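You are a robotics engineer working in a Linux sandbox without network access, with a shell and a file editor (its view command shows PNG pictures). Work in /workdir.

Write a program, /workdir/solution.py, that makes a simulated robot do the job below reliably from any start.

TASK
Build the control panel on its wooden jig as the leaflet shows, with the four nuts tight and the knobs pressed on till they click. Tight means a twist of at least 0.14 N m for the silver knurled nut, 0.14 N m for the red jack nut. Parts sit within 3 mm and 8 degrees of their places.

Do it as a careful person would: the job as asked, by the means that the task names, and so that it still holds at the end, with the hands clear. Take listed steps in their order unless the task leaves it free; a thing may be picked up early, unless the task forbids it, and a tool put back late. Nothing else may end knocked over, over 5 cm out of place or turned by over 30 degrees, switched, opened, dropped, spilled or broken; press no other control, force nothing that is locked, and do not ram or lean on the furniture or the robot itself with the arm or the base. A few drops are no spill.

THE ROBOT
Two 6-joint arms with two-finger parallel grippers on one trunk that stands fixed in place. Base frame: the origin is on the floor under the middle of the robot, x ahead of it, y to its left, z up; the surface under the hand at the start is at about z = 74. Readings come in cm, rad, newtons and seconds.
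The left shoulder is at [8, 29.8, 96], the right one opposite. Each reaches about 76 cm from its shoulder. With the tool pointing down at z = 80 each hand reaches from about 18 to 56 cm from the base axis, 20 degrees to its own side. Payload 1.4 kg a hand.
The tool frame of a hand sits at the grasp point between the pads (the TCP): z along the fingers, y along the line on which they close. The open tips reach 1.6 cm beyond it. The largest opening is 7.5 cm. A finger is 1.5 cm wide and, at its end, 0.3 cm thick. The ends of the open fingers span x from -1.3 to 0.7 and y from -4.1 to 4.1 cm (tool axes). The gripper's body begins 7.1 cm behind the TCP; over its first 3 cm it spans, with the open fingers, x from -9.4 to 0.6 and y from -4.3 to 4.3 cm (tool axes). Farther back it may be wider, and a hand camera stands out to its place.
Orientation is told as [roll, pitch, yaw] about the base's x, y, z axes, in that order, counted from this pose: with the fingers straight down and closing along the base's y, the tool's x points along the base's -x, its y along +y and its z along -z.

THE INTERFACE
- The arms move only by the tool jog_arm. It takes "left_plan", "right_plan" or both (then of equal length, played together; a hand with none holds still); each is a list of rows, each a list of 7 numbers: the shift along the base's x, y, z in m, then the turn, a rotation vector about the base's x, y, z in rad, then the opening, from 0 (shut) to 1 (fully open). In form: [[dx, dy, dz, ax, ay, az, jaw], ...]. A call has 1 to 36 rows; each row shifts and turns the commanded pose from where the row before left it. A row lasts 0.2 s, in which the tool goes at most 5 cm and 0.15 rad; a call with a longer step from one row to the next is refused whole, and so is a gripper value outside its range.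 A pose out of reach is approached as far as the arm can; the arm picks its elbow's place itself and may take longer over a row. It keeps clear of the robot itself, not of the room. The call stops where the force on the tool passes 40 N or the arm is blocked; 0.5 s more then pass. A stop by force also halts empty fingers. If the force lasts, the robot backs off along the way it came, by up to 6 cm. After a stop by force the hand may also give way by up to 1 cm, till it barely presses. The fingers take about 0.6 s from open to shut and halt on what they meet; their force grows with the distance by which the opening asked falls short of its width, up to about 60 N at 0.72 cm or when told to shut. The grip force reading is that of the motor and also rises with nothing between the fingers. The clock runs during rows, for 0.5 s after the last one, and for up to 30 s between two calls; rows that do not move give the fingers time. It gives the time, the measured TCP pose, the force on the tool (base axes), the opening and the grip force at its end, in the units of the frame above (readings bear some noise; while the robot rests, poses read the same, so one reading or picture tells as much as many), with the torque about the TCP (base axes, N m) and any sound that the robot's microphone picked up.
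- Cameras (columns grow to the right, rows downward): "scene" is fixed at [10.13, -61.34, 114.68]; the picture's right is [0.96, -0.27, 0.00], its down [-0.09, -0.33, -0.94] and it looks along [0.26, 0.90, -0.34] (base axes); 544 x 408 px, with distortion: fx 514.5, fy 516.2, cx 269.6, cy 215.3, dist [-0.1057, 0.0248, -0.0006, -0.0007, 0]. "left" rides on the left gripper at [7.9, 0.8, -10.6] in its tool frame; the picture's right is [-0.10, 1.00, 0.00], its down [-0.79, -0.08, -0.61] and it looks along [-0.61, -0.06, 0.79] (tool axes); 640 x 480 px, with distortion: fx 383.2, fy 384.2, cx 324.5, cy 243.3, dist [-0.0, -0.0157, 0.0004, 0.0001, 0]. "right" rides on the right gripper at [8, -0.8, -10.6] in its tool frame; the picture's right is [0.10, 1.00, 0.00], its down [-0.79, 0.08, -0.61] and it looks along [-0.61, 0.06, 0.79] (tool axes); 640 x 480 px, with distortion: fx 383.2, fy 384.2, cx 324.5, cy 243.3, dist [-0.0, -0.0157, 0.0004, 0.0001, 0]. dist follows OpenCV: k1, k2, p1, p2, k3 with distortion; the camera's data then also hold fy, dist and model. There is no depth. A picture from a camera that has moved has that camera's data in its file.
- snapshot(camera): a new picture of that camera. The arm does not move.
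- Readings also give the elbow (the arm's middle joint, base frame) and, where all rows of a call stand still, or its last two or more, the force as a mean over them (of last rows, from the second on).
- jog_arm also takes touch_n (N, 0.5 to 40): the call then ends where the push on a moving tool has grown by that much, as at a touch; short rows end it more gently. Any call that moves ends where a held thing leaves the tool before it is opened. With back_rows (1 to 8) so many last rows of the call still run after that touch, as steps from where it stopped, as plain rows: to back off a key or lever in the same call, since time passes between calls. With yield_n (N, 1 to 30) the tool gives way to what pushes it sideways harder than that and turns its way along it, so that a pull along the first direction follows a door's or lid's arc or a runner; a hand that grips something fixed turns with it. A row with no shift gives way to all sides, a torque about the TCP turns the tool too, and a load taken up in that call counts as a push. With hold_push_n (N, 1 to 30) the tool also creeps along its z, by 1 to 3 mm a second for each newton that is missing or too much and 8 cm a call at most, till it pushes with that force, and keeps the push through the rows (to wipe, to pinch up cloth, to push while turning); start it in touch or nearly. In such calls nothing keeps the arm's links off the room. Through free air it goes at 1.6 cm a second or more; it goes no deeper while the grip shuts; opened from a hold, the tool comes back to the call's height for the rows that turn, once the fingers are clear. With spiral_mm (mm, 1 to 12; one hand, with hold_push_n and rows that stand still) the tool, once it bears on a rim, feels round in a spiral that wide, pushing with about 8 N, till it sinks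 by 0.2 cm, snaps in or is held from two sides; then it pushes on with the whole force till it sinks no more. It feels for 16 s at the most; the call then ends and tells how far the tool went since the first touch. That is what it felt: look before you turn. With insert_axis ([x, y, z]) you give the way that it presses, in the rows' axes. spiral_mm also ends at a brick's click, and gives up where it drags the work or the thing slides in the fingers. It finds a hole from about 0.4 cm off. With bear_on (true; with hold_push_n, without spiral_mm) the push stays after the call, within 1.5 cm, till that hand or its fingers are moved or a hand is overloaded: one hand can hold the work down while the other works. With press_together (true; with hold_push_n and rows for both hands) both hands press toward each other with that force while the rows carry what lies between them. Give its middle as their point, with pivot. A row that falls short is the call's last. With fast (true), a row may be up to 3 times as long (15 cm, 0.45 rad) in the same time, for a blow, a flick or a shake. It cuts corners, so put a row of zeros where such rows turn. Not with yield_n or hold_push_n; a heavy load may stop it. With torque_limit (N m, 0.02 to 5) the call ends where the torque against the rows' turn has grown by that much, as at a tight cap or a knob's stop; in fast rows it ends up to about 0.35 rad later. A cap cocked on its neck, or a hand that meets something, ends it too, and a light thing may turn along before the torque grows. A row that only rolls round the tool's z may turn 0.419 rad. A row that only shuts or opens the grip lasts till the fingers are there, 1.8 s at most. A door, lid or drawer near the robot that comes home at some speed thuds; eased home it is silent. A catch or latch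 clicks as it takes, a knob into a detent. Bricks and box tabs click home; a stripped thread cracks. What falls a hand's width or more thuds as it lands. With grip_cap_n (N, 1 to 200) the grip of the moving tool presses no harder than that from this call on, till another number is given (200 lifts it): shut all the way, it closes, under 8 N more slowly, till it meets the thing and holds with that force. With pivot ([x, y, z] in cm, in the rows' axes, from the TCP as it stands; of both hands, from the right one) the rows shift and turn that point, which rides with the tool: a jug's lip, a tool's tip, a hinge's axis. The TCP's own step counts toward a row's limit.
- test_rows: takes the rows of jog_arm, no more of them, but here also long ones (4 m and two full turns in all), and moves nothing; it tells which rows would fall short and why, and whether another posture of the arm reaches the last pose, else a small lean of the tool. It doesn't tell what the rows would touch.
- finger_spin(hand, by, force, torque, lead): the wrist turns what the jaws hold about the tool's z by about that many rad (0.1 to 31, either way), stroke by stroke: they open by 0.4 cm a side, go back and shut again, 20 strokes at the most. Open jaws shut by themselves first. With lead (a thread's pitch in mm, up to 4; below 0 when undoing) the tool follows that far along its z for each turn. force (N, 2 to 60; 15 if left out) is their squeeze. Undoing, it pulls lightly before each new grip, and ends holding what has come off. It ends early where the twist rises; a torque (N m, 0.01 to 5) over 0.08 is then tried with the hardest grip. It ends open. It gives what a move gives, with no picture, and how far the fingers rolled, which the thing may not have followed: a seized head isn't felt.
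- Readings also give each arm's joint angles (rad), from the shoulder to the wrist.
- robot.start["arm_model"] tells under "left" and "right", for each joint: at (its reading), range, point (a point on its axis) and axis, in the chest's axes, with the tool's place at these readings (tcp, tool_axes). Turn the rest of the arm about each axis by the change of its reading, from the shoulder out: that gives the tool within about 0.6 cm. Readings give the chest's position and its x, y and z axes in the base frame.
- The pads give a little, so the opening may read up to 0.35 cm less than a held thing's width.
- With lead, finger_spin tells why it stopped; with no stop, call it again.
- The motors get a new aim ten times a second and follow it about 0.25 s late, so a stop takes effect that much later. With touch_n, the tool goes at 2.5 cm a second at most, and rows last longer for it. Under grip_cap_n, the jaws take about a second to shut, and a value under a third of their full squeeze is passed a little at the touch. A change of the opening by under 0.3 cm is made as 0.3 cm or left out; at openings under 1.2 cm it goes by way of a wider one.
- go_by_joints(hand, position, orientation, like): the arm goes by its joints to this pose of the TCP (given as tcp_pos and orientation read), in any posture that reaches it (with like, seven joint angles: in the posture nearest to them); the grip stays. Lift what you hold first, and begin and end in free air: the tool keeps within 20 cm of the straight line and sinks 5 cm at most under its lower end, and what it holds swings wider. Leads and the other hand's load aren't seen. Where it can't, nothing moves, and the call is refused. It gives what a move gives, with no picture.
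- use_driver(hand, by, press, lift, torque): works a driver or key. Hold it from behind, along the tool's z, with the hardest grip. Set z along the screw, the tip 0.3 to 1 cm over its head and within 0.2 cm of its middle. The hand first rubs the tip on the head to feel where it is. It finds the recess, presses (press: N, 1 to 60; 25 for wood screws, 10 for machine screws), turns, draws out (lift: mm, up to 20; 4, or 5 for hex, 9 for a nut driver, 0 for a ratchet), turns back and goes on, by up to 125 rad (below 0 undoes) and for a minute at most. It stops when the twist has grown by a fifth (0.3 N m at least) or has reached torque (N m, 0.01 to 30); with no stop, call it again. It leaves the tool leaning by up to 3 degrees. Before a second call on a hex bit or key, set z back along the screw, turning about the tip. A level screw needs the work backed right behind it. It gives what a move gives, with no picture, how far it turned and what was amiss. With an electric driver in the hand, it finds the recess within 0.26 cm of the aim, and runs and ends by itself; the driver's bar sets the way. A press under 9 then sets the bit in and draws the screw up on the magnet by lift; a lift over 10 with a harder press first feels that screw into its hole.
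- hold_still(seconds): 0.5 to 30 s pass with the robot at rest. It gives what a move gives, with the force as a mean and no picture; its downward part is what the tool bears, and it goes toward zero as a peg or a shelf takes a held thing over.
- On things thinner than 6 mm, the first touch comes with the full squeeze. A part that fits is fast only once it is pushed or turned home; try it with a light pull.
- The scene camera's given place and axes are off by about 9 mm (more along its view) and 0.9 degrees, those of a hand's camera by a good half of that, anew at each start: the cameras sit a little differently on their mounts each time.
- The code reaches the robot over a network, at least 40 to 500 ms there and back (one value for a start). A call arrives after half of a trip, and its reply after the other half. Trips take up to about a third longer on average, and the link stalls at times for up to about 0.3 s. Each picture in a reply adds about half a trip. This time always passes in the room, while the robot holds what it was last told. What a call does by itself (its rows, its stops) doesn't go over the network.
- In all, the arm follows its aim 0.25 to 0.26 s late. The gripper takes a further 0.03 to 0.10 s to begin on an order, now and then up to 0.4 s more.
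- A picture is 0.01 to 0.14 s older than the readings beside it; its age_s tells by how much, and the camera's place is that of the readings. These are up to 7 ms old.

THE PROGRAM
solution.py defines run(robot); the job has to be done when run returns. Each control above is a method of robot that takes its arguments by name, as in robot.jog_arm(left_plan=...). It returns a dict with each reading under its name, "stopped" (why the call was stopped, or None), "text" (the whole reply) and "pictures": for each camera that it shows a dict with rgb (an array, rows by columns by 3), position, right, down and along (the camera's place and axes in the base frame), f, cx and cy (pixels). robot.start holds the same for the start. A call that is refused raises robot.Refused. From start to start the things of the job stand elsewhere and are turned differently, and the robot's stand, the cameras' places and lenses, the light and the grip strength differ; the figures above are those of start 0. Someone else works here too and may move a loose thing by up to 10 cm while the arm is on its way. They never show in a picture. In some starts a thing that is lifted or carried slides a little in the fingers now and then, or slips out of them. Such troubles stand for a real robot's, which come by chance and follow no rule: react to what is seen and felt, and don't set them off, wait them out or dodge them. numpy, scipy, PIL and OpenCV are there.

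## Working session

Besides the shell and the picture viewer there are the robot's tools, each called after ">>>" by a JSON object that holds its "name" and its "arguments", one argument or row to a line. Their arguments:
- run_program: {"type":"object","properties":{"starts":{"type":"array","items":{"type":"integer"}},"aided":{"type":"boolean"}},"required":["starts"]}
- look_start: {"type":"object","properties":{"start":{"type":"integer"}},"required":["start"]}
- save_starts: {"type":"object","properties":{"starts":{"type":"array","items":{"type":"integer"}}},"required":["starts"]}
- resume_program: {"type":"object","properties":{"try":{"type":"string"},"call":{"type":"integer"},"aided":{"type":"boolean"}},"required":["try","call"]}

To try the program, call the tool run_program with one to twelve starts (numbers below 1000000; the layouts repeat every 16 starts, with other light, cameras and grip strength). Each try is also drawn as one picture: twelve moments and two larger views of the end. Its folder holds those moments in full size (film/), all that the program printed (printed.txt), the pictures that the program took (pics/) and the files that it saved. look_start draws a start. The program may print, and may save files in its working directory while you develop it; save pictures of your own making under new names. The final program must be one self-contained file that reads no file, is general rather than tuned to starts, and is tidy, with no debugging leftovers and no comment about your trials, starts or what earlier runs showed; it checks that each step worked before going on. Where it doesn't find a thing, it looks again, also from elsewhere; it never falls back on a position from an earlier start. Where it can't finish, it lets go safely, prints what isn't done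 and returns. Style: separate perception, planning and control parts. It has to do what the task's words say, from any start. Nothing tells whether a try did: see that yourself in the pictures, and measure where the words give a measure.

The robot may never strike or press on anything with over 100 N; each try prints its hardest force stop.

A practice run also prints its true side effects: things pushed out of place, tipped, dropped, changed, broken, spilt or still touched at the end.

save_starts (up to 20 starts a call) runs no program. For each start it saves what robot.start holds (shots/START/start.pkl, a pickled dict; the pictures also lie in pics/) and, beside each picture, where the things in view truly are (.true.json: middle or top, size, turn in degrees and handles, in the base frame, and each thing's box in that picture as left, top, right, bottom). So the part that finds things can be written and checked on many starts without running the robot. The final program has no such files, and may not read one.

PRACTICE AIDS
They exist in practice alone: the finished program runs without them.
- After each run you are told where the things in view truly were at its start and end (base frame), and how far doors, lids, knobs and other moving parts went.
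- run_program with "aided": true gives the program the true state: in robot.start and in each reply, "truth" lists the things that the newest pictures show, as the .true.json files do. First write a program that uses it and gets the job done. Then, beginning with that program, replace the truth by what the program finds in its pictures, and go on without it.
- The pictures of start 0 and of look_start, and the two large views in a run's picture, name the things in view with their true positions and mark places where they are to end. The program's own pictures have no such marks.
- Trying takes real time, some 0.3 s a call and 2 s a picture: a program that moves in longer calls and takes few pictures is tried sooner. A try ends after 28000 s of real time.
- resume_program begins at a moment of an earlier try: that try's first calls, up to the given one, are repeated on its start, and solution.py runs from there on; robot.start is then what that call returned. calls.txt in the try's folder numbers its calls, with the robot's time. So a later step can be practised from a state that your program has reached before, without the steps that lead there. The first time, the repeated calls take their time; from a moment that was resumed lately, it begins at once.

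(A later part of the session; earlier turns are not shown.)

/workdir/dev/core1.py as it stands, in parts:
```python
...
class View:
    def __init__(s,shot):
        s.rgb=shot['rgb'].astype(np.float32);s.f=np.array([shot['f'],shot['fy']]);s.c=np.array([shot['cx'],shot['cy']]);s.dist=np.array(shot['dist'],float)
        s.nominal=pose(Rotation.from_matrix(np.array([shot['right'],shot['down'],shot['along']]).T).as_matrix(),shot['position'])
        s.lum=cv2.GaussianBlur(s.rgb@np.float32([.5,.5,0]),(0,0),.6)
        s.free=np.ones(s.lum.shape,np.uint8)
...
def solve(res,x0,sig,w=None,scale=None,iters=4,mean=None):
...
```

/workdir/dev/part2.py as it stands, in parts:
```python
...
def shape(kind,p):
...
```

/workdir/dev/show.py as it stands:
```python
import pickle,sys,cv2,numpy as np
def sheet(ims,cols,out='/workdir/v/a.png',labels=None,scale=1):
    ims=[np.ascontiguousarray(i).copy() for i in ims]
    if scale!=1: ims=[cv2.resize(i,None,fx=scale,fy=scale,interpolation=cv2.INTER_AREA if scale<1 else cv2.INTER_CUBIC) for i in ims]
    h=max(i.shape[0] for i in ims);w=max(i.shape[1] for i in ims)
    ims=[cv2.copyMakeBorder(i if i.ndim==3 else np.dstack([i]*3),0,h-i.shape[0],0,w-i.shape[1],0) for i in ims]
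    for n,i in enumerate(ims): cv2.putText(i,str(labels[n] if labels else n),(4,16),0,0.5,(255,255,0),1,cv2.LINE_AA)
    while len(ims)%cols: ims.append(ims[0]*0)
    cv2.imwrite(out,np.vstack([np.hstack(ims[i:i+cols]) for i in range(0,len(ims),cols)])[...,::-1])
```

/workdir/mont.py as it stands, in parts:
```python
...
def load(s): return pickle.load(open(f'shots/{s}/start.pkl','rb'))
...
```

View /workdir/v/a.png

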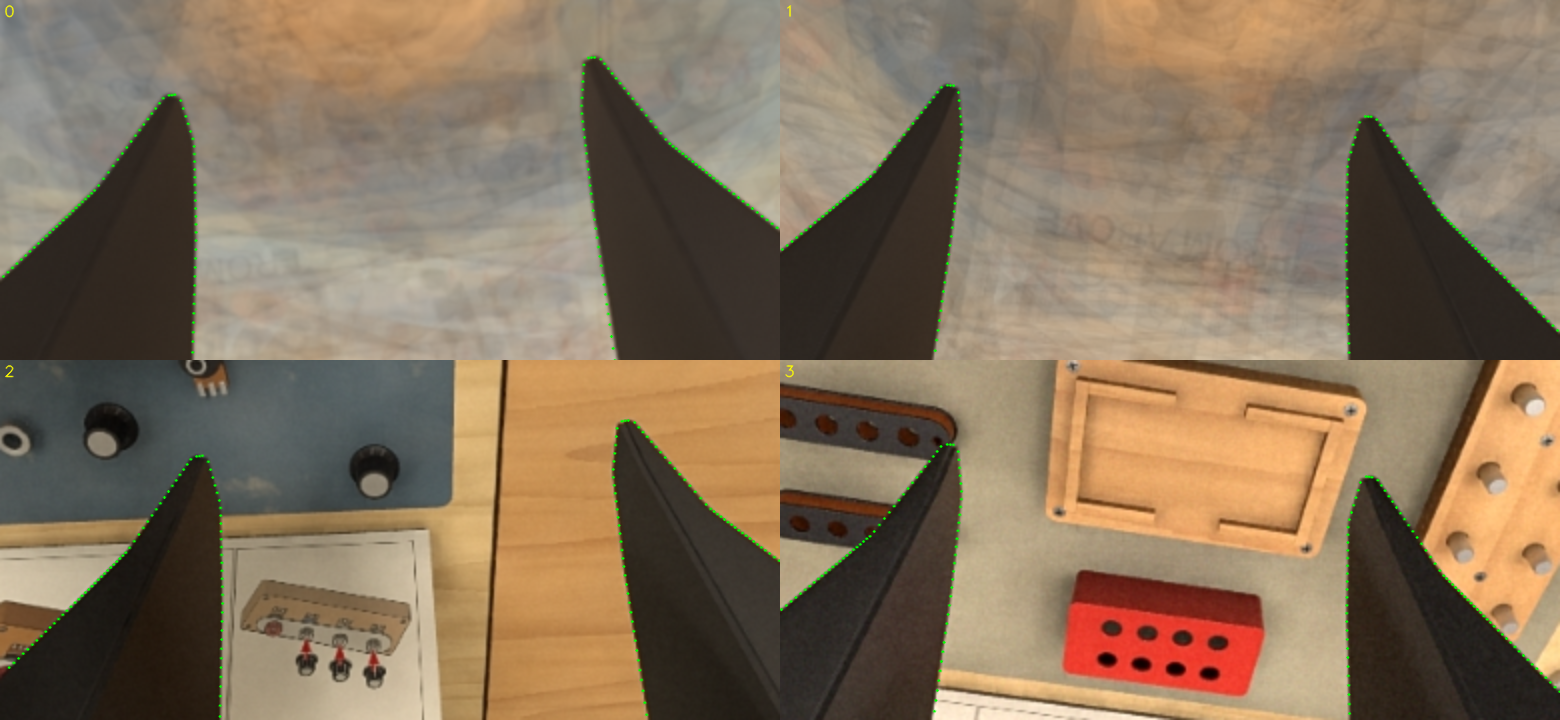

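```bash
mkdir -p /workdir/src; cd /workdir/src; cat > 10_geometry.py <<'EOF'
"""Builds the guitar control panel on its jig: parts, plate, nuts, knobs.

Lengths are in cm and angles in rad. All places are told in the jig's frame: the origin is the
middle of the jig's top, x points away from the robot, y to its left and z up. Each arm is
calibrated against the jig from its own camera, so readings are never trusted on their own.
"""
from dataclasses import dataclass, field

import cv2
import numpy as np
from scipy.spatial.transform import Rotation

# ======================================================================================
# Geometry
# ======================================================================================

UP = np.array([0.0, 0.0, 1.0])


def turn(vector):
    return cv2.Rodrigues(np.asarray(vector, float))[0]


def turn_about(axis, angle):
    """Rotations about the x, y or z axis (0, 1, 2) for an array of angles."""
    angle = np.asarray(angle, float)
    a, b = (axis + 1) % 3, (axis + 2) % 3
    out = np.zeros(angle.shape + (3, 3))
    out[..., axis, axis] = 1
    out[..., a, a] = out[..., b, b] = np.cos(angle)
    out[..., b, a] = np.sin(angle)
    out[..., a, b] = -np.sin(angle)
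    return out


def pose(rotation=np.eye(3), place=(0, 0, 0)):
    rotation, place = np.asarray(rotation, float), np.asarray(place, float)
    out = np.zeros(np.broadcast_shapes(rotation.shape[:-2], place.shape[:-1]) + (4, 4))
    out[..., :3, :3], out[..., :3, 3], out[..., 3, 3] = rotation, place, 1
    return out


def shift(x=0.0, y=0.0, z=0.0):
    return pose(place=(x, y, z))


def upright(place, yaw=0.0):
    return pose(turn_about(2, yaw), place)


def inverse(frame):
    return np.linalg.inv(frame)


def carry(frame, points):
    return np.asarray(points) @ frame[:3, :3].T + frame[:3, 3]


def twist(six):
    return pose(turn(six[3:6]), six[:3])


def untwist(frame):
    return np.concatenate([frame[..., :3, 3], Rotation.from_matrix(frame[..., :3, :3]).as_rotvec()], -1)


def heading(frame):
    return np.arctan2(frame[1, 0], frame[0, 0])


def lean(frame):
    return np.arccos(np.clip(frame[2, 2], -1, 1))


def wrap(angle):
    return (angle + np.pi) % (2 * np.pi) - np.pi


def norm(vector):
    return np.linalg.norm(vector, axis=-1)


def unit(vector):
    return vector / np.maximum(norm(vector), 1e-9)[..., None]


def hand_turn(yaw, tilt=0.0):
    """The tool pointing down, turned by yaw, its fingers tilted away from the camera's side."""
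    return turn_about(2, yaw) @ turn_about(1, np.pi - np.asarray(tilt))


def blend(start, end, count):
    """Poses along the straight way from start (left out) to end."""
    part = np.arange(1, count + 1)[:, None] / count
    swing = Rotation.from_matrix(end[:3, :3] @ start[:3, :3].T).as_rotvec()
    return pose(Rotation.from_rotvec(part * swing).as_matrix() @ start[:3, :3],
                start[:3, 3] + part * (end[:3, 3] - start[:3, 3]))


def arc(middle, radius, first=0.0, last=2 * np.pi, z=0.0):
    angle = np.linspace(first, last, 49)
    rx, ry = np.broadcast_to(radius, 2)
    return np.c_[middle[0] + rx * np.cos(angle), middle[1] + ry * np.sin(angle), np.full(49, z)]


def along(corners, count):
    """Evenly spread points on a polyline, and its directions there."""
    corners = np.array(corners, float)
    corners = np.pad(corners, ((0, 0), (0, 3 - corners.shape[1])))
    run = np.r_[0, np.cumsum(norm(np.diff(corners, axis=0)))]
    where = (np.arange(count) + 0.5) / count * run[-1]

    def at(way):
        return np.stack([np.interp(way, run, column) for column in corners.T], -1)

    return at(where), unit(at(where + 0.01) - at(where - 0.01))


def least_squares(misfit, guess, mean, information, weights=None, outlier=None, rounds=2):
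    """Gauss-Newton with a Gaussian prior; misfits beyond `outlier` lose their weight."""
    values = np.array(guess, float)
    for _ in range(rounds):
        now = misfit(values)
        slope = np.stack([(misfit(values + step) - now) / 1e-5 for step in 1e-5 * np.eye(len(values))], 1)
        base = np.ones(len(now)) if weights is None else weights
        change = np.zeros(len(values))
        for _ in range(4 if outlier else 1):
            weight = base / (1 + ((now + slope @ change) / outlier) ** 2) ** 2 if outlier else base
            total = slope.T @ (slope * weight[:, None]) + information
            change = -np.linalg.solve(total, slope.T @ (weight * now) + information @ (values - mean))
        values = values + change
    return values, total


def spread(*sigmas):
    """The information matrix of independent errors."""
    return np.diag(np.hstack(sigmas).astype(float) ** -2)


EOF
cat > 20_arm_model.py <<'EOF'
# ======================================================================================
# The arm's model
# ======================================================================================

JOINTS = [0, 1, 3, 4, 5, 6]
JOINT_LOW = np.array([-2.583, -1.536, 0.035, -1.536, 0.035, -2.059])
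JOINT_HIGH = np.array([3.019, 2.059, 3.054, 1.536, 3.107, 2.059])
UPPER_ARM, FOREARM, FOREARM_KINK, WRIST_LINK = 26.4, 25.224, 0.2402, 7.4
HUB_TO_TCP = np.array([4.4, 0.0, 16.63])
FULL_OPENING = 7.5
TIP = 1.6
FINGER_FRONT = 0.6
FINGER_BACK = [(-0.516, 1.6), (-1.753, 0.236), (-2.889, -1.5), (-4.286, -3.5), (-6.6, -7.1)]  # x, z
FINGER_THICKNESS = [(0.265, 1.6), (0.743, -1.108), (1.192, -2.2), (1.731, -3.5), (3.4, -7.1)]  # y, z


def finger_section(z):
    """How far the finger reaches back (x) and how thick it is, at a z of the tool."""
    back, thick = np.array(FINGER_BACK)[::-1], np.array(FINGER_THICKNESS)[::-1]
    return np.interp(z, back[:, 1], back[:, 0]), np.interp(z, thick[:, 1], thick[:, 0])


class Linkage:
    """Closed-form kinematics of one arm in the robot's base frame."""

    def __init__(self, side, chest):
        self.sense = -1 if side == "left" else 1
        self.root = np.array(chest) + [6, -30 * self.sense, 0]
        swing = np.degrees([0.5150, 0.5480, 1.6009] if side == "left" else [0.5330, 0.4829, 1.4148])
        self.mount = pose(turn(np.radians(swing * [-1, -1, 1])), (7.95, -0.78 * self.sense, -10.7))

    def forward(self, q, stretch=(0, 0)):
        """The tool's pose, and the places of shoulder, elbow, wrist and hub."""
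        pitch = np.cumsum(q[..., 1:4], -1) - [0, FOREARM_KINK, 0]
        links = np.array([UPPER_ARM + stretch[0], FOREARM + stretch[1], WRIST_LINK])
        steps = np.stack([links * np.sin(pitch), 0 * pitch, links * np.cos(pitch)], -1)
        steps = np.concatenate([np.broadcast_to([2.0, 0, 0], steps[..., :1, :].shape), steps], -2)
        slew = turn_about(2, self.sense * q[..., 0])
        places = self.root + np.cumsum(steps, -2) @ np.swapaxes(slew, -1, -2)
        axes = (slew @ turn_about(1, pitch[..., 2]) @ turn_about(0, self.sense * (q[..., 4] - np.pi / 2))
                @ turn_about(2, self.sense * q[..., 5]))
        return pose(axes, places[..., 3, :] + axes @ HUB_TO_TCP), places

    def backward(self, tool, stretch=(0, 0)):
        """Joint angles for tool poses; out of reach, the elbow comes out straight."""
        hub = tool[..., :3, 3] - tool[..., :3, :3] @ HUB_TO_TCP - self.root
        slew = np.arctan2(hub[..., 1], hub[..., 0])
        axes = turn_about(2, -slew) @ tool[..., :3, :3]
        pitch = np.arctan2(axes[..., 0, 2], axes[..., 2, 2]) % (2 * np.pi)
        out = np.hypot(hub[..., 0], hub[..., 1]) - 2 - WRIST_LINK * np.sin(pitch)
        high = hub[..., 2] - WRIST_LINK * np.cos(pitch)
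        upper, fore = UPPER_ARM + stretch[0], FOREARM + stretch[1]
        bend = np.arccos(np.clip((out ** 2 + high ** 2 - upper ** 2 - fore ** 2) / (2 * upper * fore), -1, 1))
        shoulder = np.arctan2(out, high) - np.arctan2(fore * np.sin(bend), upper + fore * np.cos(bend))
        elbow = bend + FOREARM_KINK
        return np.stack([self.sense * slew, shoulder, elbow, pitch - shoulder - elbow,
                         np.pi / 2 - self.sense * np.arcsin(np.clip(axes[..., 1, 2], -1, 1)),
                         self.sense * np.arctan2(axes[..., 1, 0], axes[..., 1, 1])], -1)

    def levers(self, q):
        """Roughly how hard the arm's weight pulls on the four joints that bear it."""
        tool, places = self.forward(q * [0, 1, 1, 1, 1, 1])
        hand = tool[..., :3, 3] + tool[..., :3, :3] @ [-3.0, 0, -10]
        return np.stack([places[..., 2, 0] - 40, places[..., 2, 0] - places[..., 1, 0] - 20,
                         hand[..., 0] - places[..., 2, 0], hand[..., 1] - places[..., 3, 1]], -1) / 20


class Calibration:
    """Where one arm truly is over the jig, learnt from its camera's sightings of the jig."""

    STAND, OFFSET, MOUNT, SAG, STRETCH, PLAY = (slice(0, 6), slice(6, 12), slice(12, 18),
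                                                slice(18, 22), slice(22, 24), slice(24, 27))
    LOOSE_JOINTS = [0, 4, 5]

    def __init__(self, linkage):
        self.linkage = linkage
        self.mean = np.zeros(27)
        self.mean[:3] = 40, 0, 76.5
        self.information = spread(30, 30, 0.5, 0.015, 0.015, 0.2, 0.015, 0.02, 0.02, 0.07, 0.07, 0.07,
                                  [0.4] * 3, [0.006] * 3, [0.006] * 4, [0.25] * 2, [0.0015] * 3)
        self.values = self.mean.copy()
        self.sightings = []

    @property
    def stand(self):
        """The robot's base frame."""
        return inverse(twist(self.values[self.STAND]))

    @property
    def mount(self):
        return twist(self.values[self.MOUNT]) @ self.linkage.mount

    def set_mount(self, values, information):
        self.mean[self.MOUNT] = self.values[self.MOUNT] = values
        self.information[self.MOUNT, self.MOUNT] = information

    def errors(self, q, play, values):
        error = np.broadcast_to(values[self.OFFSET], q.shape).copy()
        error[..., 1:5] += values[self.SAG] * self.linkage.levers(q)
        error[..., self.LOOSE_JOINTS] += values[self.PLAY] * play
        return error

    def forward(self, q, play=0.0, values=None):
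        values = self.values if values is None else values
        tool, places = self.linkage.forward(q + self.errors(q, play, values), values[self.STRETCH])
        stand = inverse(twist(values[self.STAND]))
        return stand @ tool, carry(stand, places)

    def backward(self, tool, play=0.0):
        true = self.linkage.backward(twist(self.values[self.STAND]) @ tool, self.values[self.STRETCH])
        return true - self.errors(true - self.values[self.OFFSET], play, self.values)

    def slack(self, q):
        """How far joint readings are from the nearest limit, the stretched elbow included."""
        room = np.minimum(q - JOINT_LOW, JOINT_HIGH - q).min(-1)
        straight = FOREARM_KINK + max(0.0, -self.values[self.OFFSET][2])
        return np.minimum(room, (q[..., 2] - straight - 0.3) / 2)

    def learn(self, q, play, eye, covariance):
        """Takes in a camera pose over the jig; the covariance is that of the tool's pose."""
        steadiness = np.diag(np.r_[[0.03] * 3, [0.0012] * 3] ** 2)
        self.sightings.append((q, play, eye, np.linalg.inv(np.linalg.cholesky(covariance + steadiness))))
        q, play, eyes, whiten = (np.array(column) for column in zip(*self.sightings[-80:]))

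        def misfit(values):
            seen = eyes @ inverse(twist(values[self.MOUNT]) @ self.linkage.mount)
            gap = untwist(inverse(self.forward(q, play, values)[0]) @ seen)
            return (whiten @ gap[..., None]).ravel()

        first = len(q) < 8
        self.values, _ = least_squares(misfit, self.values, self.mean, self.information,
                                       outlier=None if first else 6.0, rounds=4 if first else 1)


EOF
cat > 30_things.py <<'EOF'
# ======================================================================================
# The things of the job
# ======================================================================================

TABLE = -2.5
JIG_HALF = np.array([3.9, 10.0])
JIG_CORNER = 0.52
POCKET_DEPTH = 0.5
POCKETS = np.array([[0.896, y, -POCKET_DEPTH] for y in (6.6, 2.2, -2.2, -6.6)])
POCKET_RADII = (1.266, 1.266, 1.266, 1.068)
SLOT_HALF_WIDTH, SLOT_LENGTH = 0.875, 2.46
LABEL_X = -2.796
VOL_STROKES = [[(-1.255, 0.382), (-1.017, -0.304)], [(-0.863, -0.292), (-0.623, 0.393)],
               arc((0.05, 0), (0.383, 0.412))[:, :2], [(0.763, 0.39), (0.763, -0.27)],
               [(0.88, -0.389), (1.32, -0.389)]]
TONE_STROKES = [[(-1.39, 0.286), (-0.88, 0.286)], [(-1.12, 0.18), (-1.12, -0.29)],
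                arc((-0.419, 0), (0.292, 0.317))[:, :2], [(0.128, 0.1), (0.128, -0.29)],
                [(0.608, 0.29), (0.608, -0.1)], [(0.91, 0.24), (0.91, -0.24)],
                [(0.98, 0.296), (1.32, 0.296)], [(0.98, 0), (1.32, 0)], [(0.98, -0.303), (1.32, -0.303)]]
OUT_STROKES = [arc((-0.886, 0.01), (0.382, 0.411))[:, :2], [(-0.166, 0.39), (-0.166, -0.1)],
               [(0.46, -0.1), (0.46, 0.39)], [(0.68, 0.396), (1.39, 0.396)], [(1.057, 0.24), (1.057, -0.39)]]
LABELS = [VOL_STROKES, VOL_STROKES, TONE_STROKES, OUT_STROKES]


EOF
cat > 40_views.py <<'EOF'
# ======================================================================================
# Perception: pictures and edges
# ======================================================================================

BRIGHT_LEFT, BRIGHT_RIGHT, DARK_LINE, ANY_STEP = 1, -1, 0, 2


@dataclass
class Edges:
    """Points on a model's edges, with direction, look and the group that each belongs to."""
    points: np.ndarray
    directions: np.ndarray
    looks: np.ndarray
    groups: np.ndarray

    @classmethod
    def of(cls, pieces):
        """From pieces (polyline, number of points, look, group)."""
        points, directions = zip(*[along(line, count) for line, count, _, _ in pieces])
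        counts = [piece[1] for piece in pieces]
        return cls(np.vstack(points), np.vstack(directions),
                   np.repeat([piece[2] for piece in pieces], counts),
                   np.repeat([piece[3] for piece in pieces], counts))

    def __getitem__(self, chosen):
        return Edges(self.points[chosen], self.directions[chosen], self.looks[chosen], self.groups[chosen])


class View:
    """A hand camera's picture, with the camera's pose (eye) and the tool's."""

    def __init__(self, shot):
        self.rgb = shot["rgb"].astype(np.float32)
        self.focal = np.array([shot["f"], shot["fy"]])
        self.middle = np.array([shot["cx"], shot["cy"]])
        self.distortion = np.array(shot["dist"], float)
        axes = Rotation.from_matrix(np.array([shot["right"], shot["down"], shot["along"]]).T)
        self.told = pose(axes.as_matrix(), shot["position"])
        self.grey = cv2.GaussianBlur(self.rgb @ np.float32([0.5, 0.5, 0]), (0, 0), 0.6)
        self.free = np.ones(self.grey.shape, np.uint8)
        self.eye = self.tool = np.eye(4)

    def pixels(self, points, eye=None):
        local = carry(inverse(self.eye if eye is None else eye), points)
        depth = np.maximum(local[..., 2], 0.5)
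        x, y = local[..., 0] / depth, local[..., 1] / depth
        k1, k2, p1, p2, k3 = self.distortion
        r2 = np.minimum(x * x + y * y, 2.0)
        radial = 1 + r2 * (k1 + r2 * (k2 + r2 * k3))
        bent = [x * radial + 2 * p1 * x * y + p2 * (r2 + 2 * x * x),
                y * radial + p1 * (r2 + 2 * y * y) + 2 * p2 * x * y]
        return np.stack(bent, -1) * self.focal + self.middle

    @staticmethod
    def sample(image, pixels):
        pixels = pixels.astype(np.float32)
        return cv2.remap(image, pixels[..., 0], pixels[..., 1], cv2.INTER_LINEAR, borderMode=cv2.BORDER_REPLICATE)

    def sees(self, pixels, rim=3):
        size = np.array(self.grey.shape[::-1])
        index = np.clip(np.round(pixels), 0, size - 1).astype(int)
        inside = ((pixels > rim) & (pixels < size - 1 - rim)).all(-1)
        return inside & (self.free[index[..., 1], index[..., 0]] > 0)

    def mask_fingers(self, mount, opening):
        self.free[:] = 1
        self.free[375:] = 0
        heights = np.array([1.6, 0.24, -1.1, -2.2, -3.5, -7.1])
        back, thick = finger_section(heights)
        for side in (1, -1):
            corners = np.array([[(x, side * (opening / 2 + y), z) for x in (b, FINGER_FRONT) for y in (0, t)]
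                                for z, b, t in zip(heights, back, thick)])
            pixels = np.round(self.pixels(corners, mount)).astype(np.int32)
            for k in range(len(heights) - 1):
                cv2.fillConvexPoly(self.free, cv2.convexHull(pixels[k:k + 2].reshape(-1, 2)), 0)
        self.free = cv2.erode(self.free, np.ones((7, 7), np.uint8))

    def project(self, edges, eye):
        """Edge points in the picture and the normals to their left."""
        pixels = self.pixels(edges.points, eye)
        ahead = unit(self.pixels(edges.points + 0.02 * edges.directions, eye) - pixels)
        return pixels, np.stack([ahead[:, 1], -ahead[:, 0]], -1)

    def search(self, pixels, normals, looks, reach):
        """The best matching edge within reach of each pixel along its normal, and its strength."""
        steps = np.arange(-reach - 3, reach + 3.01, 0.5)
        spots = pixels[:, None] + steps[None, :, None] * normals[:, None]
        sideways = normals[:, None, ::-1] * [1, -1]
        if (looks == ANY_STEP).all():
            line = sum(self.sample(self.rgb, spots + k * sideways) for k in (-1, 0, 1)) / 3
            response = norm(line[:, 8:-4] - line[:, 4:-8]) * 0.75
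        else:
            line = sum(self.sample(self.grey, spots + k * sideways) for k in (-1, 0, 1)) / 3
            response = np.where(looks[:, None] == DARK_LINE, (line[:, 2:-10] + line[:, 10:-2]) / 2 - line[:, 6:-6],
                                (line[:, 8:-4] - line[:, 4:-8]) * looks[:, None])
        steps = steps[7:-7]
        peaks = (response[:, 1:-1] >= response[:, 2:]) & (response[:, 1:-1] >= response[:, :-2])
        best = np.argmax(peaks * response[:, 1:-1] * np.exp(-0.8 * (steps / reach) ** 2), 1)
        row = np.arange(len(best))
        before, top, after = (response[row, best + k] for k in range(3))
        found = peaks[row, best] & (top > 0)
        offset = steps[best] + 0.25 * (before - after) / np.minimum(before - 2 * top + after, -1e-6) * found
        return pixels + offset[:, None] * normals, np.where(found, top, 0)


@dataclass
class Fit:
    """The outcome of laying a model's edges on pictures."""
    frame: np.ndarray
    values: np.ndarray
    information: np.ndarray
    groups: np.ndarray
    matched: np.ndarray

    def share(self, *groups):
        chosen = np.isin(self.groups, groups) if groups else np.ones(len(self.groups), bool)
        return self.matched[chosen].sum() / (chosen.sum() + 2)


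def fit_edges(views, edges_in, frame_of, information, reaches, guess=None, strong=40.0):
    """Moves a model till its edges lie on those in the views.

    frame_of(values) is the model's pose, with values zero by prior; edges_in(view, frame, reach)
    gives the edges to look for. Bright things bleed over their edges, so a swell is fitted too.
    """
    count = len(information)
    values = np.r_[np.zeros(count) if guess is None else guess, 0.0]
    prior = np.pad(information, (0, 1))
    prior[-1, -1] = 0.3 ** -2
    for reach in reaches:
        frame, found = frame_of(values[:count]), []
        for view in views:
            edges = edges_in(view, frame, reach)
            pixels, normals = view.project(edges, inverse(frame) @ view.eye)
            seen = view.sees(pixels)
            if seen.sum() >= 4:
                edges, normals = edges[seen], normals[seen]
                found.append((view, edges, normals) + view.search(pixels[seen], normals, edges.looks, reach))
        if not found:
            return Fit(frame, values[:count], information, np.zeros(0, int), np.zeros(0, bool))
        strength = np.concatenate([entry[4] for entry in found])
        weights = np.clip(strength / strong, 0, 1) ** 2 * (strength > 0.2 * strong)

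        def misfit(trial):
            back = inverse(frame_of(trial[:count]))
            return np.concatenate([((view.pixels(edges.points, back @ view.eye) - targets) * normals).sum(1)
                                   - trial[-1] * (edges.looks % 2 * edges.looks)
                                   for view, edges, normals, targets, _ in found])

        values, total = least_squares(misfit, values, 0 * values, prior, weights, max(0.7, 0.6 * reach))
    matched = (np.abs(misfit(values)) < 0.9) & (weights > 0.08)
    return Fit(frame_of(values[:count]), values[:count], inverse(inverse(total)[:count, :count]),
               np.concatenate([entry[1].groups for entry in found]), matched)


# ======================================================================================
# Perception: the fingers and the jig
# ======================================================================================

def finger_edges(opening):
    """The outline of both fingers as their own camera sees it, in the tool's frame."""
    pieces = []
    back, thick = FINGER_BACK[:4], FINGER_THICKNESS[:4]
    lines = [([(FINGER_FRONT, 0.05, TIP), (FINGER_FRONT, thick[0][0] - 0.05, TIP)], 8),
             ([(back[0][0], 0, TIP), (FINGER_FRONT - 0.05, 0, TIP)], 8)]
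    for k in range(3):
        lines.append(([(x, 0, z) for x, z in (back[k + 1], back[k])], 12))
        lines.append(([(FINGER_FRONT, y, z) for y, z in thick[k:k + 2]], 16))
    for side in (1, -1):
        pieces += [((np.array(line) + [0, opening / 2 + 0.013, 0]) * [1, side, 1], count, side, side)
                   for line, count in lines]
    return Edges.of(pieces)


def find_mount(view, nominal):
    """How the camera sits on the hand, from a picture of the open fingers."""
    edges = finger_edges(FULL_OPENING)
    information = spread([0.4] * 3, [0.006] * 3)
    view.eye = nominal
    pixels, normals = view.project(edges, nominal)
    image = cv2.GaussianBlur(np.log(view.rgb.max(2) + 20), (0, 0), 1.5)
    slides = np.stack(np.meshgrid(*[np.arange(-52, 53, 1.5)] * 2), -1).reshape(-1, 1, 2)
    near_tip = edges.points[:, 2] > 0.3
    for side in (1, -1):
        own = edges.groups == side
        outward = 4 * normals[own] * edges.looks[own, None]
        step = view.sample(image, pixels[own] + slides + outward) - view.sample(image, pixels[own] + slides - outward)
        pixels[own] += slides[(step.clip(-0.7, 0.7) @ (1 + 2 * near_tip[own])).argmax()]
    guess, _ = least_squares(lambda six: (view.pixels(edges.points, twist(six) @ nominal) - pixels)[near_tip].ravel() / 4,
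                             np.zeros(6), np.zeros(6), information, rounds=3)
    return fit_edges([view], lambda *_: edges, lambda six: inverse(twist(six)), information, (8, 5, 3, 2, 2), guess, 30)


OUTLINE, LETTERS, FIRST_POCKET = 0, 1, 2


def jig_edges():
    (long_x, long_y), pieces = JIG_HALF, []
    inner = JIG_HALF - JIG_CORNER
    for k, corner in enumerate([(1, 1), (-1, 1), (-1, -1), (1, -1)]):
        pieces.append((arc(inner * corner, JIG_CORNER, k * np.pi / 2, (k + 1) * np.pi / 2), 4, BRIGHT_LEFT, OUTLINE))
    for side in (1, -1):
        pieces.append((side * np.array([(long_x, -inner[1]), (long_x, inner[1])]), 80, BRIGHT_LEFT, OUTLINE))
        pieces.append((side * np.array([(inner[0], long_y), (-inner[0], long_y)]), 30, BRIGHT_LEFT, OUTLINE))
    for k, ((x, y, _), radius, strokes) in enumerate(zip(POCKETS, POCKET_RADII, LABELS)):
        half, end = SLOT_HALF_WIDTH, x - SLOT_LENGTH
        sweep, neck = np.pi - np.arcsin(half / radius) - 0.1, x - np.sqrt(radius ** 2 - half ** 2) - 0.1
        rim = [(arc((x, y), radius, -sweep, sweep), 28), ([(neck, y + half), (end + 0.1, y + half)], 7),
               ([(end, y + half - 0.1), (end, y - half + 0.1)], 7), ([(end + 0.1, y - half), (neck, y - half)], 7)]
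        pieces += [(line, count, BRIGHT_RIGHT, FIRST_POCKET + k) for line, count in rim]
        for stroke in map(np.array, strokes):
            pieces.append((np.c_[LABEL_X + stroke[:, 1], y - stroke[:, 0]], 12 if len(stroke) > 2 else 4,
                           DARK_LINE, LETTERS))
    return Edges.of(pieces)


JIG_EDGES = jig_edges()


def track_jig(view, doubt, covers=()):
    """Corrects the view's pose on the jig's edges. Gives the tool's covariance, or None."""
    tool, eye = view.tool, view.eye
    shown = JIG_EDGES[~hidden(JIG_EDGES.points, eye[:3, 3], covers, margin=0.15)]

    def edges_in(_view, _frame, reach):
        return shown[(shown.groups == OUTLINE) | (reach < 5) | ((shown.groups != LETTERS) & (reach < 8))]

    def frame_of(six):
        return tool @ inverse(twist(six)) @ inverse(tool)

    pixels = 383 * doubt / norm(eye[:3, 3])
    reaches = [reach for reach in (32, 20, 12, 7) if reach < 3.5 * pixels] + [4, 3, 2]
    fit = fit_edges([view], edges_in, frame_of, spread([doubt] * 3, [0.06 * doubt] * 3), reaches)
    inner = fit.share(*range(LETTERS, FIRST_POCKET + 4))
    if fit.matched.sum() < 70 or fit.share(OUTLINE) < 0.55 or inner < 0.4:
        return None
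    view.eye, view.tool = inverse(fit.frame) @ eye, inverse(fit.frame) @ tool
    return inverse(fit.information)


def jig_guesses(view):
    """Poses, in the view's frame of reference, where a block of wood of the jig's size lies on the mat."""
    cell = 0.3
    ground = np.stack(np.meshgrid(np.arange(-25, 30, cell), np.arange(-40, 40, cell), [TABLE / 2], indexing="ij"), -1)
    ground = ground[:, :, 0]
    pixels = view.pixels(ground)
    seen, colour = view.sees(pixels), view.sample(view.rgb, pixels)
    if seen.sum() < 2000:
        return []
    warmth = (colour[..., 0] - colour[..., 2]) / (colour[..., 0] + colour[..., 2] + 20)
    wood = np.clip((warmth - np.percentile(warmth[seen], 8) - 0.08) / 0.12, 0, 1)
    wood = ((2 * wood - 1) * seen).astype(np.float32)
    grid = np.stack(np.meshgrid(np.arange(-36, 37) * cell, np.arange(-48, 49) * cell, indexing="ij"), -1)
    yaws, scores = np.radians(np.arange(-27, 28, 3)), []
    for yaw in yaws:
        beyond = (np.abs(grid @ turn_about(2, yaw)[:2, :2]) - JIG_HALF).max(-1)
        inside, around = beyond < 0, (beyond > 0.6) & (beyond < 2.6)
        means = [cv2.filter2D(wood, -1, (part / part.sum()).astype(np.float32), borderType=cv2.BORDER_CONSTANT)
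                 for part in (inside, around)]
        scores.append(means[0].clip(0) * (-means[1]).clip(0))
    scores, guesses = np.array(scores), []
    while len(guesses) < 3 and scores.max() > 0.12:
        k, i, j = np.unravel_index(scores.argmax(), scores.shape)
        guesses.append(upright(np.r_[ground[i, j, :2], 0], yaws[k]))
        scores[:, max(i - 8, 0):i + 9, max(j - 8, 0):j + 9] = 0
    return guesses


def find_jig(view):
    """Looks for the jig anywhere in the view; as track_jig."""
    eye, tool = view.eye, view.tool
    for guess in jig_guesses(view):
        view.eye, view.tool = inverse(guess) @ eye, inverse(guess) @ tool
        covariance = track_jig(view, 1.5)
        if covariance is not None:
            return covariance
    view.eye, view.tool = eye, tool
    return None


def hidden(points, eye, covers, margin=0.0):
    return np.zeros(len(points), bool)


EOF
cd ../dev; cat > lib.py <<'EOF'
import glob,sys,pickle,time,os
sys.path.insert(0,'/workdir/dev')
from show import sheet
for _f in sorted(glob.glob('/workdir/src/[0-9]*.py')): exec(compile(open(_f).read(),_f,'exec'))
np.set_printoptions(precision=3,suppress=True,linewidth=200)
def draw(v,pts,scale=1,col=(0,255,0),im=None,r=1):
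    if im is None: im=cv2.resize(v.rgb.clip(0,255).astype(np.uint8),None,fx=scale,fy=scale,interpolation=cv2.INTER_CUBIC)
    for u in v.pixels(pts).reshape(-1,2):
        if abs(u).max()<2000: cv2.circle(im,tuple(np.round(((u+.5)*scale-.5)*16).astype(int)),int(r*12),col,-1,cv2.LINE_AA,4)
    return im
EOF
cat > t2.py <<'EOF'
from lib import *
print(np.radians([-28.41,-31.35,91.72]),np.radians([-30.55,-27.68,81.06]))
for run in ['004_start1','004_start14','004_start7']:
    Z=pickle.load(open(f'../runs/{run}/log.pkl','rb'));L=Z['log']
    for side in('left','right'):
        lk=Linkage(side,(0,0,96));cal=Calibration(lk)
        D=[d for d in L if d['side']==side and d['tag']!='side']
        V=[View(d['pic']) for d in D];Q=np.array([d[side+'_joint angles'] for d in D])[:,JOINTS]
        Qc=lk.backward(np.array([v.told for v in V])@inverse(lk.mount))
        print('q diff mean',(Qc-Q).mean(0)*1000,'std',(Qc-Q).std(0)*1000)
        f=find_mount(View(dict(D[0]['pic'],rgb=np.mean([d['pic']['rgb'] for d in D[:4]],0))),lk.mount);print(run,side,f.values,f.share(),np.sqrt(np.diag(inverse(f.information))))
        cal.set_mount(f.values,f.information);c0=Calibration(lk);c0.set_mount(f.values,f.information)
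        t0=time.time();n0=0;E=[]
        for i,(v,q,d) in enumerate(zip(V,Q,D)):
            play=np.sign(q-Q[i-1])[[0,4,5]]
            v.mask_fingers(cal.mount,d[side+'_opening'])
            v.tool=c0.forward(q)[0];v.eye=v.tool@cal.mount
            C=find_jig(v);n0+=C is not None
            if cal.sightings:
                v.tool=T=cal.forward(q,play)[0];v.eye=v.tool@cal.mount;C=track_jig(v,1.0 if len(cal.sightings)<5 else .3)
                E.append(norm(v.tool[:3,3]-T[:3,3])*10 if C is not None else -1)
            if C is not None: cal.learn(q,play,v.eye,C)
        print('  found',n0,len(V),'t',round(time.time()-t0,1),np.round(E,1));print('  ',cal.values[:3],np.degrees(cal.values[3:12]),cal.values[12:15]-f.values[:3],cal.values[22:24],np.degrees(cal.values[24:]))
EOF
python t2.py
```

```text
[-0.496 -0.547  1.601] [-0.533 -0.483  1.415]
q diff mean [ 1.161  8.451 -4.982  6.426 -8.634 -1.421] std [ 2.007  3.673  7.444 10.918  8.774  1.453]
004_start1 left [0.052 0.018 0.181 0.011 0.012 0.005] 0.9158415841584159 [0.009 0.009 0.028 0.002 0.002 0.003]
  found 25 26 t 3.2 [5.7 3.4 0.4 1.8 2.2 0.8 0.7 0.7 1.2 1.3 0.6 0.6 0.7 1.8 0.8 1.1 0.7 1.2 0.3 1.5 0.7 1.  0.9 0.8 1. ]
   [37.57   4.857 76.351] [-0.335  1.088 -0.122  0.     0.264  0.365  0.253 -1.166 -5.404] [-0.002  0.005 -0.009] [ 0.111 -0.013] [-0.058 -0.053  0.002]
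q diff mean [-0.33   0.429 -3.517  3.92  -0.292 -0.016] std [0.776 1.017 1.605 1.621 0.775 0.742]
004_start1 right [ 0.333  0.133  0.326 -0.009 -0.     0.003] 0.9554455445544554 [0.009 0.009 0.026 0.002 0.002 0.003]
  found 24 26 t 3.3 [1.4 2.2 1.9 2.2 2.4 2.1 0.9 1.1 0.8 0.3 2.  1.3 0.7 2.5 0.7 1.  1.3 0.5 0.4 1.  1.9 0.6 0.4 0.8 1.1]
   [37.616  3.861 75.999] [-0.138  1.331 -1.379  0.005  0.474  0.309  2.06   3.841 -2.345] [-0.008  0.002 -0.019] [-0.006  0.049] [-0.104 -0.045 -0.004]
q diff mean [ 0.476  6.04  -3.535  6.286 -8.273 -1.189] std [ 1.95   5.376 10.505 11.368  8.801  1.124]
004_start14 left [-0.054 -0.423  0.385  0.018  0.024 -0.002] 0.9455445544554455 [0.008 0.008 0.028 0.002 0.002 0.003]
  found 23 26 t 3.4 [2.9 3.3 1.6 5.6 1.2 0.6 1.  2.7 1.4 0.6 0.7 0.6 2.2 1.2 0.8 0.9 0.5 0.9 0.3 0.5 0.3 0.3 1.2 2.  1.8]
   [47.083 -0.61  75.786] [-0.4    1.833 -0.505 -0.     0.695  0.382  0.35  -2.09  -2.085] [ 0.013  0.006 -0.05 ] [-0.021  0.066] [-0.114 -0.055 -0.025]
q diff mean [-0.236 -0.644 -3.608  3.055 -0.007 -0.438] std [0.624 0.956 1.657 1.197 0.975 1.099]
004_start14 right [ 0.396  0.297 -0.069 -0.001  0.001  0.003] 0.9554455445544554 [0.008 0.01  0.028 0.002 0.002 0.003]
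  found 25 26 t 3.2 [ 1.5  2.7 -1.   2.8  0.9  1.6  2.2  0.8  0.9  0.5  0.2  0.8  1.8  1.5  2.   0.5  2.5  2.   1.1  1.5  1.6  1.7  0.8  0.7  0.8]
   [48.956  0.673 76.129] [ 0.281  0.76   0.133  0.003  0.576 -0.227 -2.063 -0.831  0.798] [ 0.002  0.009 -0.023] [0.088 0.111] [-0.105 -0.063 -0.02 ]
q diff mean [ -3.063   3.933   1.036   0.158 -13.122  -4.282] std [ 1.595  8.097 16.684 16.148  6.385  1.667]
004_start7 left [ 0.662 -0.152 -0.621  0.007  0.012  0.003] 0.9405940594059405 [0.009 0.012 0.031 0.002 0.002 0.003]
  found 21 26 t 3.2 [2.7 4.1 2.6 4.6 3.5 1.2 1.3 1.8 1.5 1.7 1.7 0.6 0.8 1.3 1.3 0.5 1.2 1.7 0.9 1.2 0.8 1.3 0.2 1.1 1.3]
   [ 38.155 -10.498  76.251] [-0.45   1.022 -0.334 -0.007  0.301  0.269 -0.937 -0.604  1.272] [ 0.001  0.005 -0.023] [-0.017  0.148] [ 0.008 -0.029  0.012]
q diff mean [ 0.055 -1.064 -1.491  2.681 -0.119  0.036] std [0.891 0.751 1.299 1.184 1.127 0.907]
004_start7 right [-0.664  0.496 -0.034  0.003 -0.002  0.002] 0.9851485148514851 [0.007 0.007 0.028 0.002 0.002 0.003]
  found 24 26 t 3.1 [-1.   7.3  2.2  3.3  0.8  1.8  0.5  0.9  1.   0.5  1.1  0.7  1.6  2.1  1.   0.2  0.8  1.2  1.7  1.4  0.2  0.9  0.4  0.3  0.9]
   [37.365 -9.219 76.134] [ 0.192  0.666  0.451  0.001  0.294  0.765  0.609 -1.326  3.579] [-0.007  0.011 -0.033] [0.143 0.144] [-0.08  -0.058 -0.005]
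```

```bash
cd /workdir/dev; python - <<'EOF'
import re
p='/workdir/src/20_arm_model.py';s=open(p).read()
a=s.index('        swing = np.degrees');b=s.index('    def forward(self, q, stretch')
s=s[:a]+'''        swing = (-0.4958, -0.5472, 1.6008) if side == "left" else (-0.5332, -0.4831, 1.4148)
        self.mount = pose(turn(swing), (7.95, -0.78 * self.sense, -10.63 if side == "left" else -10.77))

'''+s[b:]
open(p,'w').write(s)
EOF
cat > t3.py <<'EOF'
from lib import *
for run in ['004_start1','004_start14','004_start7']:
    Z=pickle.load(open(f'../runs/{run}/log.pkl','rb'));L=Z['log']
    for side in('left','right'):
        lk=Linkage(side,(0,0,96));cal=Calibration(lk)
        D=[d for d in L if d['side']==side and d['tag']!='side']
        V=[View(d['pic']) for d in D];Q=np.array([d[side+'_joint angles'] for d in D])[:,JOINTS]
        Tc=np.array([v.told for v in V])@inverse(lk.mount);Tj=lk.forward(Q)[0]
        Tt=pose(Rotation.from_euler('xyz',[d[side+'_orientation'] for d in D]).as_matrix()@np.diag([-1.,1,-1]),[d[side+'_tcp_pos'] for d in D])
        for n,a,b in(('cj',Tc,Tj),('ct',Tc,Tt),('jt',Tj,Tt)):
            e=untwist(inverse(a)@b)*[10,10,10,1e3,1e3,1e3];print(run,side,n,e.mean(0).round(1),e.std(0).round(2))
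print(D[3]['pic']['position'],D[3]['pic']['along'],[d['chest position'] for d in D[:4]])
EOF
python t3.py
```

```text
004_start1 left cj [-0.   0.6 -0.1 -0.2 -0.4 -0.5] [0.79 0.24 0.32 0.93 1.46 0.93]
004_start1 left ct [ 0.   0.7 -0.  -0.4  0.  -0.6] [0.71 0.29 0.18 1.04 0.96 0.63]
004_start1 left jt [ 0.1  0.1  0.  -0.2  0.4 -0. ] [0.34 0.25 0.29 1.14 1.06 0.94]
004_start1 right cj [ 0.2  0.2 -0.1 -0.1 -0.5 -0.2] [0.26 0.38 0.4  1.36 0.85 0.76]
004_start1 right ct [ 0.3  0.2 -0.1  0.1 -0.4 -0.5] [0.27 0.22 0.29 1.37 0.7  0.63]
004_start1 right jt [ 0.  -0.  -0.   0.2  0.1 -0.3] [0.25 0.33 0.3  0.84 1.05 0.89]
004_start14 left cj [-0.5  0.4  0.1  0.6  0.4  0.5] [0.6  0.57 0.44 1.09 1.03 0.84]
004_start14 left ct [-0.5  0.4  0.1  0.7  0.4  0.4] [0.49 0.43 0.3  0.79 0.71 0.69]
004_start14 left jt [ 0.   0.  -0.   0.  -0.  -0.2] [0.29 0.32 0.29 1.01 0.98 1.14]
004_start14 right cj [0.6 0.1 0.3 0.1 1.  0.1] [0.36 0.37 0.32 0.76 1.08 1.2 ]
004_start14 right ct [0.5 0.1 0.2 0.2 0.7 0.5] [0.2  0.19 0.18 0.71 0.73 1.07]
004_start14 right jt [-0.1 -0.  -0.1  0.1 -0.4  0.3] [0.35 0.33 0.28 0.84 1.08 0.95]
004_start7 left cj [-0.3 -0.7  0.   0.2  0.1  0.5] [0.5  0.39 0.4  1.03 1.25 0.86]
004_start7 left ct [-0.2 -0.6  0.1  0.1 -0.1  0.3] [0.43 0.36 0.38 1.06 1.17 0.58]
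004_start7 left jt [ 0.   0.   0.  -0.  -0.2 -0.1] [0.27 0.32 0.31 1.04 0.94 0.95]
004_start7 right cj [ 0.  -0.  -0.   0.  -0.2  0. ] [0.45 0.32 0.32 0.89 1.25 0.96]
004_start7 right ct [ 0.  -0.  -0.1 -0.2 -0.4  0. ] [0.37 0.33 0.26 0.9  1.17 0.74]
004_start7 right jt [ 0.   0.  -0.  -0.2 -0.1  0. ] [0.23 0.26 0.19 0.84 0.9  1.2 ]
[ 20.08 -20.85 104.86] [ 0.607  0.062 -0.792] [[-0.01, -0.01, 95.97], [-0.01, -0.01, 95.97], [-0.01, -0.01, 95.97], [-0.01, -0.01, 95.97]]
```

```bash
cd /workdir/dev; cat > t2.py <<'EOF'
from lib import *
for run in ['004_start1','004_start14','004_start7']:
    Z=pickle.load(open(f'../runs/{run}/log.pkl','rb'));L=Z['log']
    for side in('left','right'):
        lk=Linkage(side,(0,0,96))
        D=[d for d in L if d['side']==side and d['tag']!='side']
        V=[View(d['pic']) for d in D];Qj=np.array([d[side+'_joint angles'] for d in D])[:,JOINTS]
        Qc=lk.backward(np.array([v.told for v in V])@inverse(lk.mount))
        Qt=lk.backward(pose(Rotation.from_euler('xyz',[d[side+'_orientation'] for d in D]).as_matrix()@np.diag([-1.,1,-1]),[d[side+'_tcp_pos'] for d in D]))
        f=find_mount(View(dict(D[0]['pic'],rgb=np.mean([d['pic']['rgb'] for d in D[:4]],0))),lk.mount);print(run,side,f.values,f.share())
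        for name,Q in(('j',Qj),('t',Qt),('c',Qc),('jt',(Qj+Qt)/2),('all',(Qj+Qt+Qc)/3)):
          cal=Calibration(lk);cal.set_mount(f.values,f.information)
          for i,(v,q,d) in enumerate(zip(V,Q,D)):
            play=np.sign(q-Q[i-1])[[0,4,5]]
            v.mask_fingers(cal.mount,d[side+'_opening'])
            v.tool=cal.forward(q,play)[0];v.eye=v.tool@cal.mount
            C=track_jig(v,1.0 if len(cal.sightings)<5 else .3) if cal.sightings else find_jig(v)
            if C is not None: cal.learn(q,play,v.eye,C)
          q,play,eyes,wh=(np.array(c) for c in zip(*cal.sightings))
          e=untwist(inverse(cal.forward(q,play)[0])@eyes@inverse(cal.mount))*[10,10,10,1e3,1e3,1e3]
          print('   ',name,len(q),e[4:].std(0).round(2),(cal.values[12:15]-f.values[:3]).round(2),np.degrees(cal.values[24:]).round(2))
EOF
python t2.py
```

```text
004_start1 left [-0.089  0.153  0.025  0.003  0.001  0.006] 0.9405940594059405
    j 26 [0.52 0.42 0.4  1.78 1.69 1.82] [-0.   -0.   -0.01] [-0.06 -0.05  0.  ]
    t 26 [0.45 0.45 0.28 1.77 1.97 1.82] [-0.01  0.    0.  ] [-0.08 -0.06 -0.01]
    c 26 [0.44 0.43 0.3  1.6  1.82 1.76] [-0.    0.   -0.01] [-0.08 -0.06 -0.01]
    jt 26 [0.46 0.42 0.32 1.69 1.77 1.78] [-0.01 -0.   -0.01] [-0.07 -0.06 -0.  ]
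    all 26 [0.45 0.42 0.3  1.65 1.75 1.75] [-0.01  0.   -0.01] [-0.07 -0.06 -0.  ]
004_start1 right [ 0.336  0.134  0.398 -0.009 -0.     0.003] 0.9554455445544554
    j 26 [0.6  0.47 0.51 2.07 2.51 1.6 ] [-0.01  0.   -0.02] [-0.1  -0.04 -0.  ]
    t 26 [0.63 0.37 0.41 1.83 2.34 1.57] [-0.01  0.   -0.02] [-0.09 -0.04 -0.01]
    c 26 [0.64 0.43 0.23 1.73 2.1  1.53] [ 0.    0.   -0.06] [-0.09 -0.05 -0.01]
    jt 26 [0.61 0.39 0.44 1.91 2.37 1.51] [-0.01  0.   -0.02] [-0.1  -0.04 -0.01]
    all 26 [0.61 0.39 0.35 1.83 2.27 1.5 ] [-0.    0.   -0.03] [-0.1  -0.04 -0.01]
004_start14 left [-0.193 -0.286  0.23   0.009  0.013 -0.001] 0.9554455445544554
    j 26 [0.31 0.62 0.62 2.3  1.47 1.13] [ 0.01  0.   -0.05] [-0.11 -0.05 -0.03]
    t 26 [0.32 0.52 0.51 2.18 1.33 1.05] [ 0.01  0.   -0.06] [-0.11 -0.04 -0.04]
    c 26 [0.27 0.49 0.4  1.8  1.29 0.89] [ 0.01  0.   -0.07] [-0.12 -0.04 -0.04]
    jt 26 [0.3  0.56 0.55 2.21 1.35 1.  ] [ 0.01  0.   -0.05] [-0.11 -0.05 -0.04]
    all 26 [0.27 0.53 0.48 2.05 1.3  0.94] [ 0.01  0.   -0.06] [-0.11 -0.05 -0.04]
004_start14 right [ 0.399  0.297  0.003 -0.001  0.001  0.003] 0.9554455445544554
    j 25 [0.64 0.74 0.44 1.74 1.64 2.14] [ 0.    0.01 -0.02] [-0.1  -0.06 -0.02]
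    t 25 [0.48 0.61 0.41 1.81 1.41 2.15] [ 0.    0.01 -0.03] [-0.11 -0.06 -0.03]
    c 25 [0.48 0.61 0.3  1.75 1.51 1.64] [ 0.01  0.01 -0.06] [-0.11 -0.06 -0.03]
    jt 25 [0.53 0.66 0.4  1.73 1.45 2.11] [ 0.    0.01 -0.03] [-0.11 -0.06 -0.02]
    all 25 [0.51 0.63 0.35 1.71 1.43 1.89] [ 0.01  0.01 -0.04] [-0.11 -0.06 -0.02]
004_start7 left [ 0.521 -0.013 -0.78  -0.002  0.002  0.004] 0.9504950495049505
    j 26 [0.54 0.68 0.45 1.82 1.78 1.61] [ 0.   -0.   -0.02] [ 0.01 -0.03  0.01]
    t 26 [0.47 0.65 0.39 1.8  1.51 1.46] [-0.   -0.   -0.02] [ 0.   -0.05  0.01]
    c 26 [0.5  0.63 0.32 1.63 1.38 1.41] [-0.    0.   -0.02] [-0.   -0.07  0.01]
    jt 26 [0.5  0.65 0.4  1.73 1.59 1.46] [-0.   -0.   -0.02] [ 0.   -0.04  0.01]
    all 26 [0.48 0.63 0.34 1.66 1.45 1.42] [-0.   -0.   -0.02] [ 0.   -0.05  0.01]
004_start7 right [-0.661  0.496  0.038  0.003 -0.002  0.002] 0.9851485148514851
    j 25 [0.55 0.53 0.39 1.62 2.67 1.99] [-0.01  0.01 -0.03] [-0.08 -0.06 -0.  ]
    t 25 [0.5  0.57 0.32 1.62 2.39 2.53] [-0.01  0.01 -0.02] [-0.08 -0.05 -0.01]
    c 25 [0.46 0.58 0.25 1.71 1.8  2.22] [-0.    0.01 -0.05] [-0.07 -0.06 -0.02]
    jt 25 [0.51 0.54 0.34 1.58 2.49 2.19] [-0.01  0.01 -0.03] [-0.08 -0.05 -0.01]
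    all 25 [0.47 0.54 0.29 1.6  2.21 2.17] [-0.01  0.01 -0.03] [-0.08 -0.05 -0.01]
```

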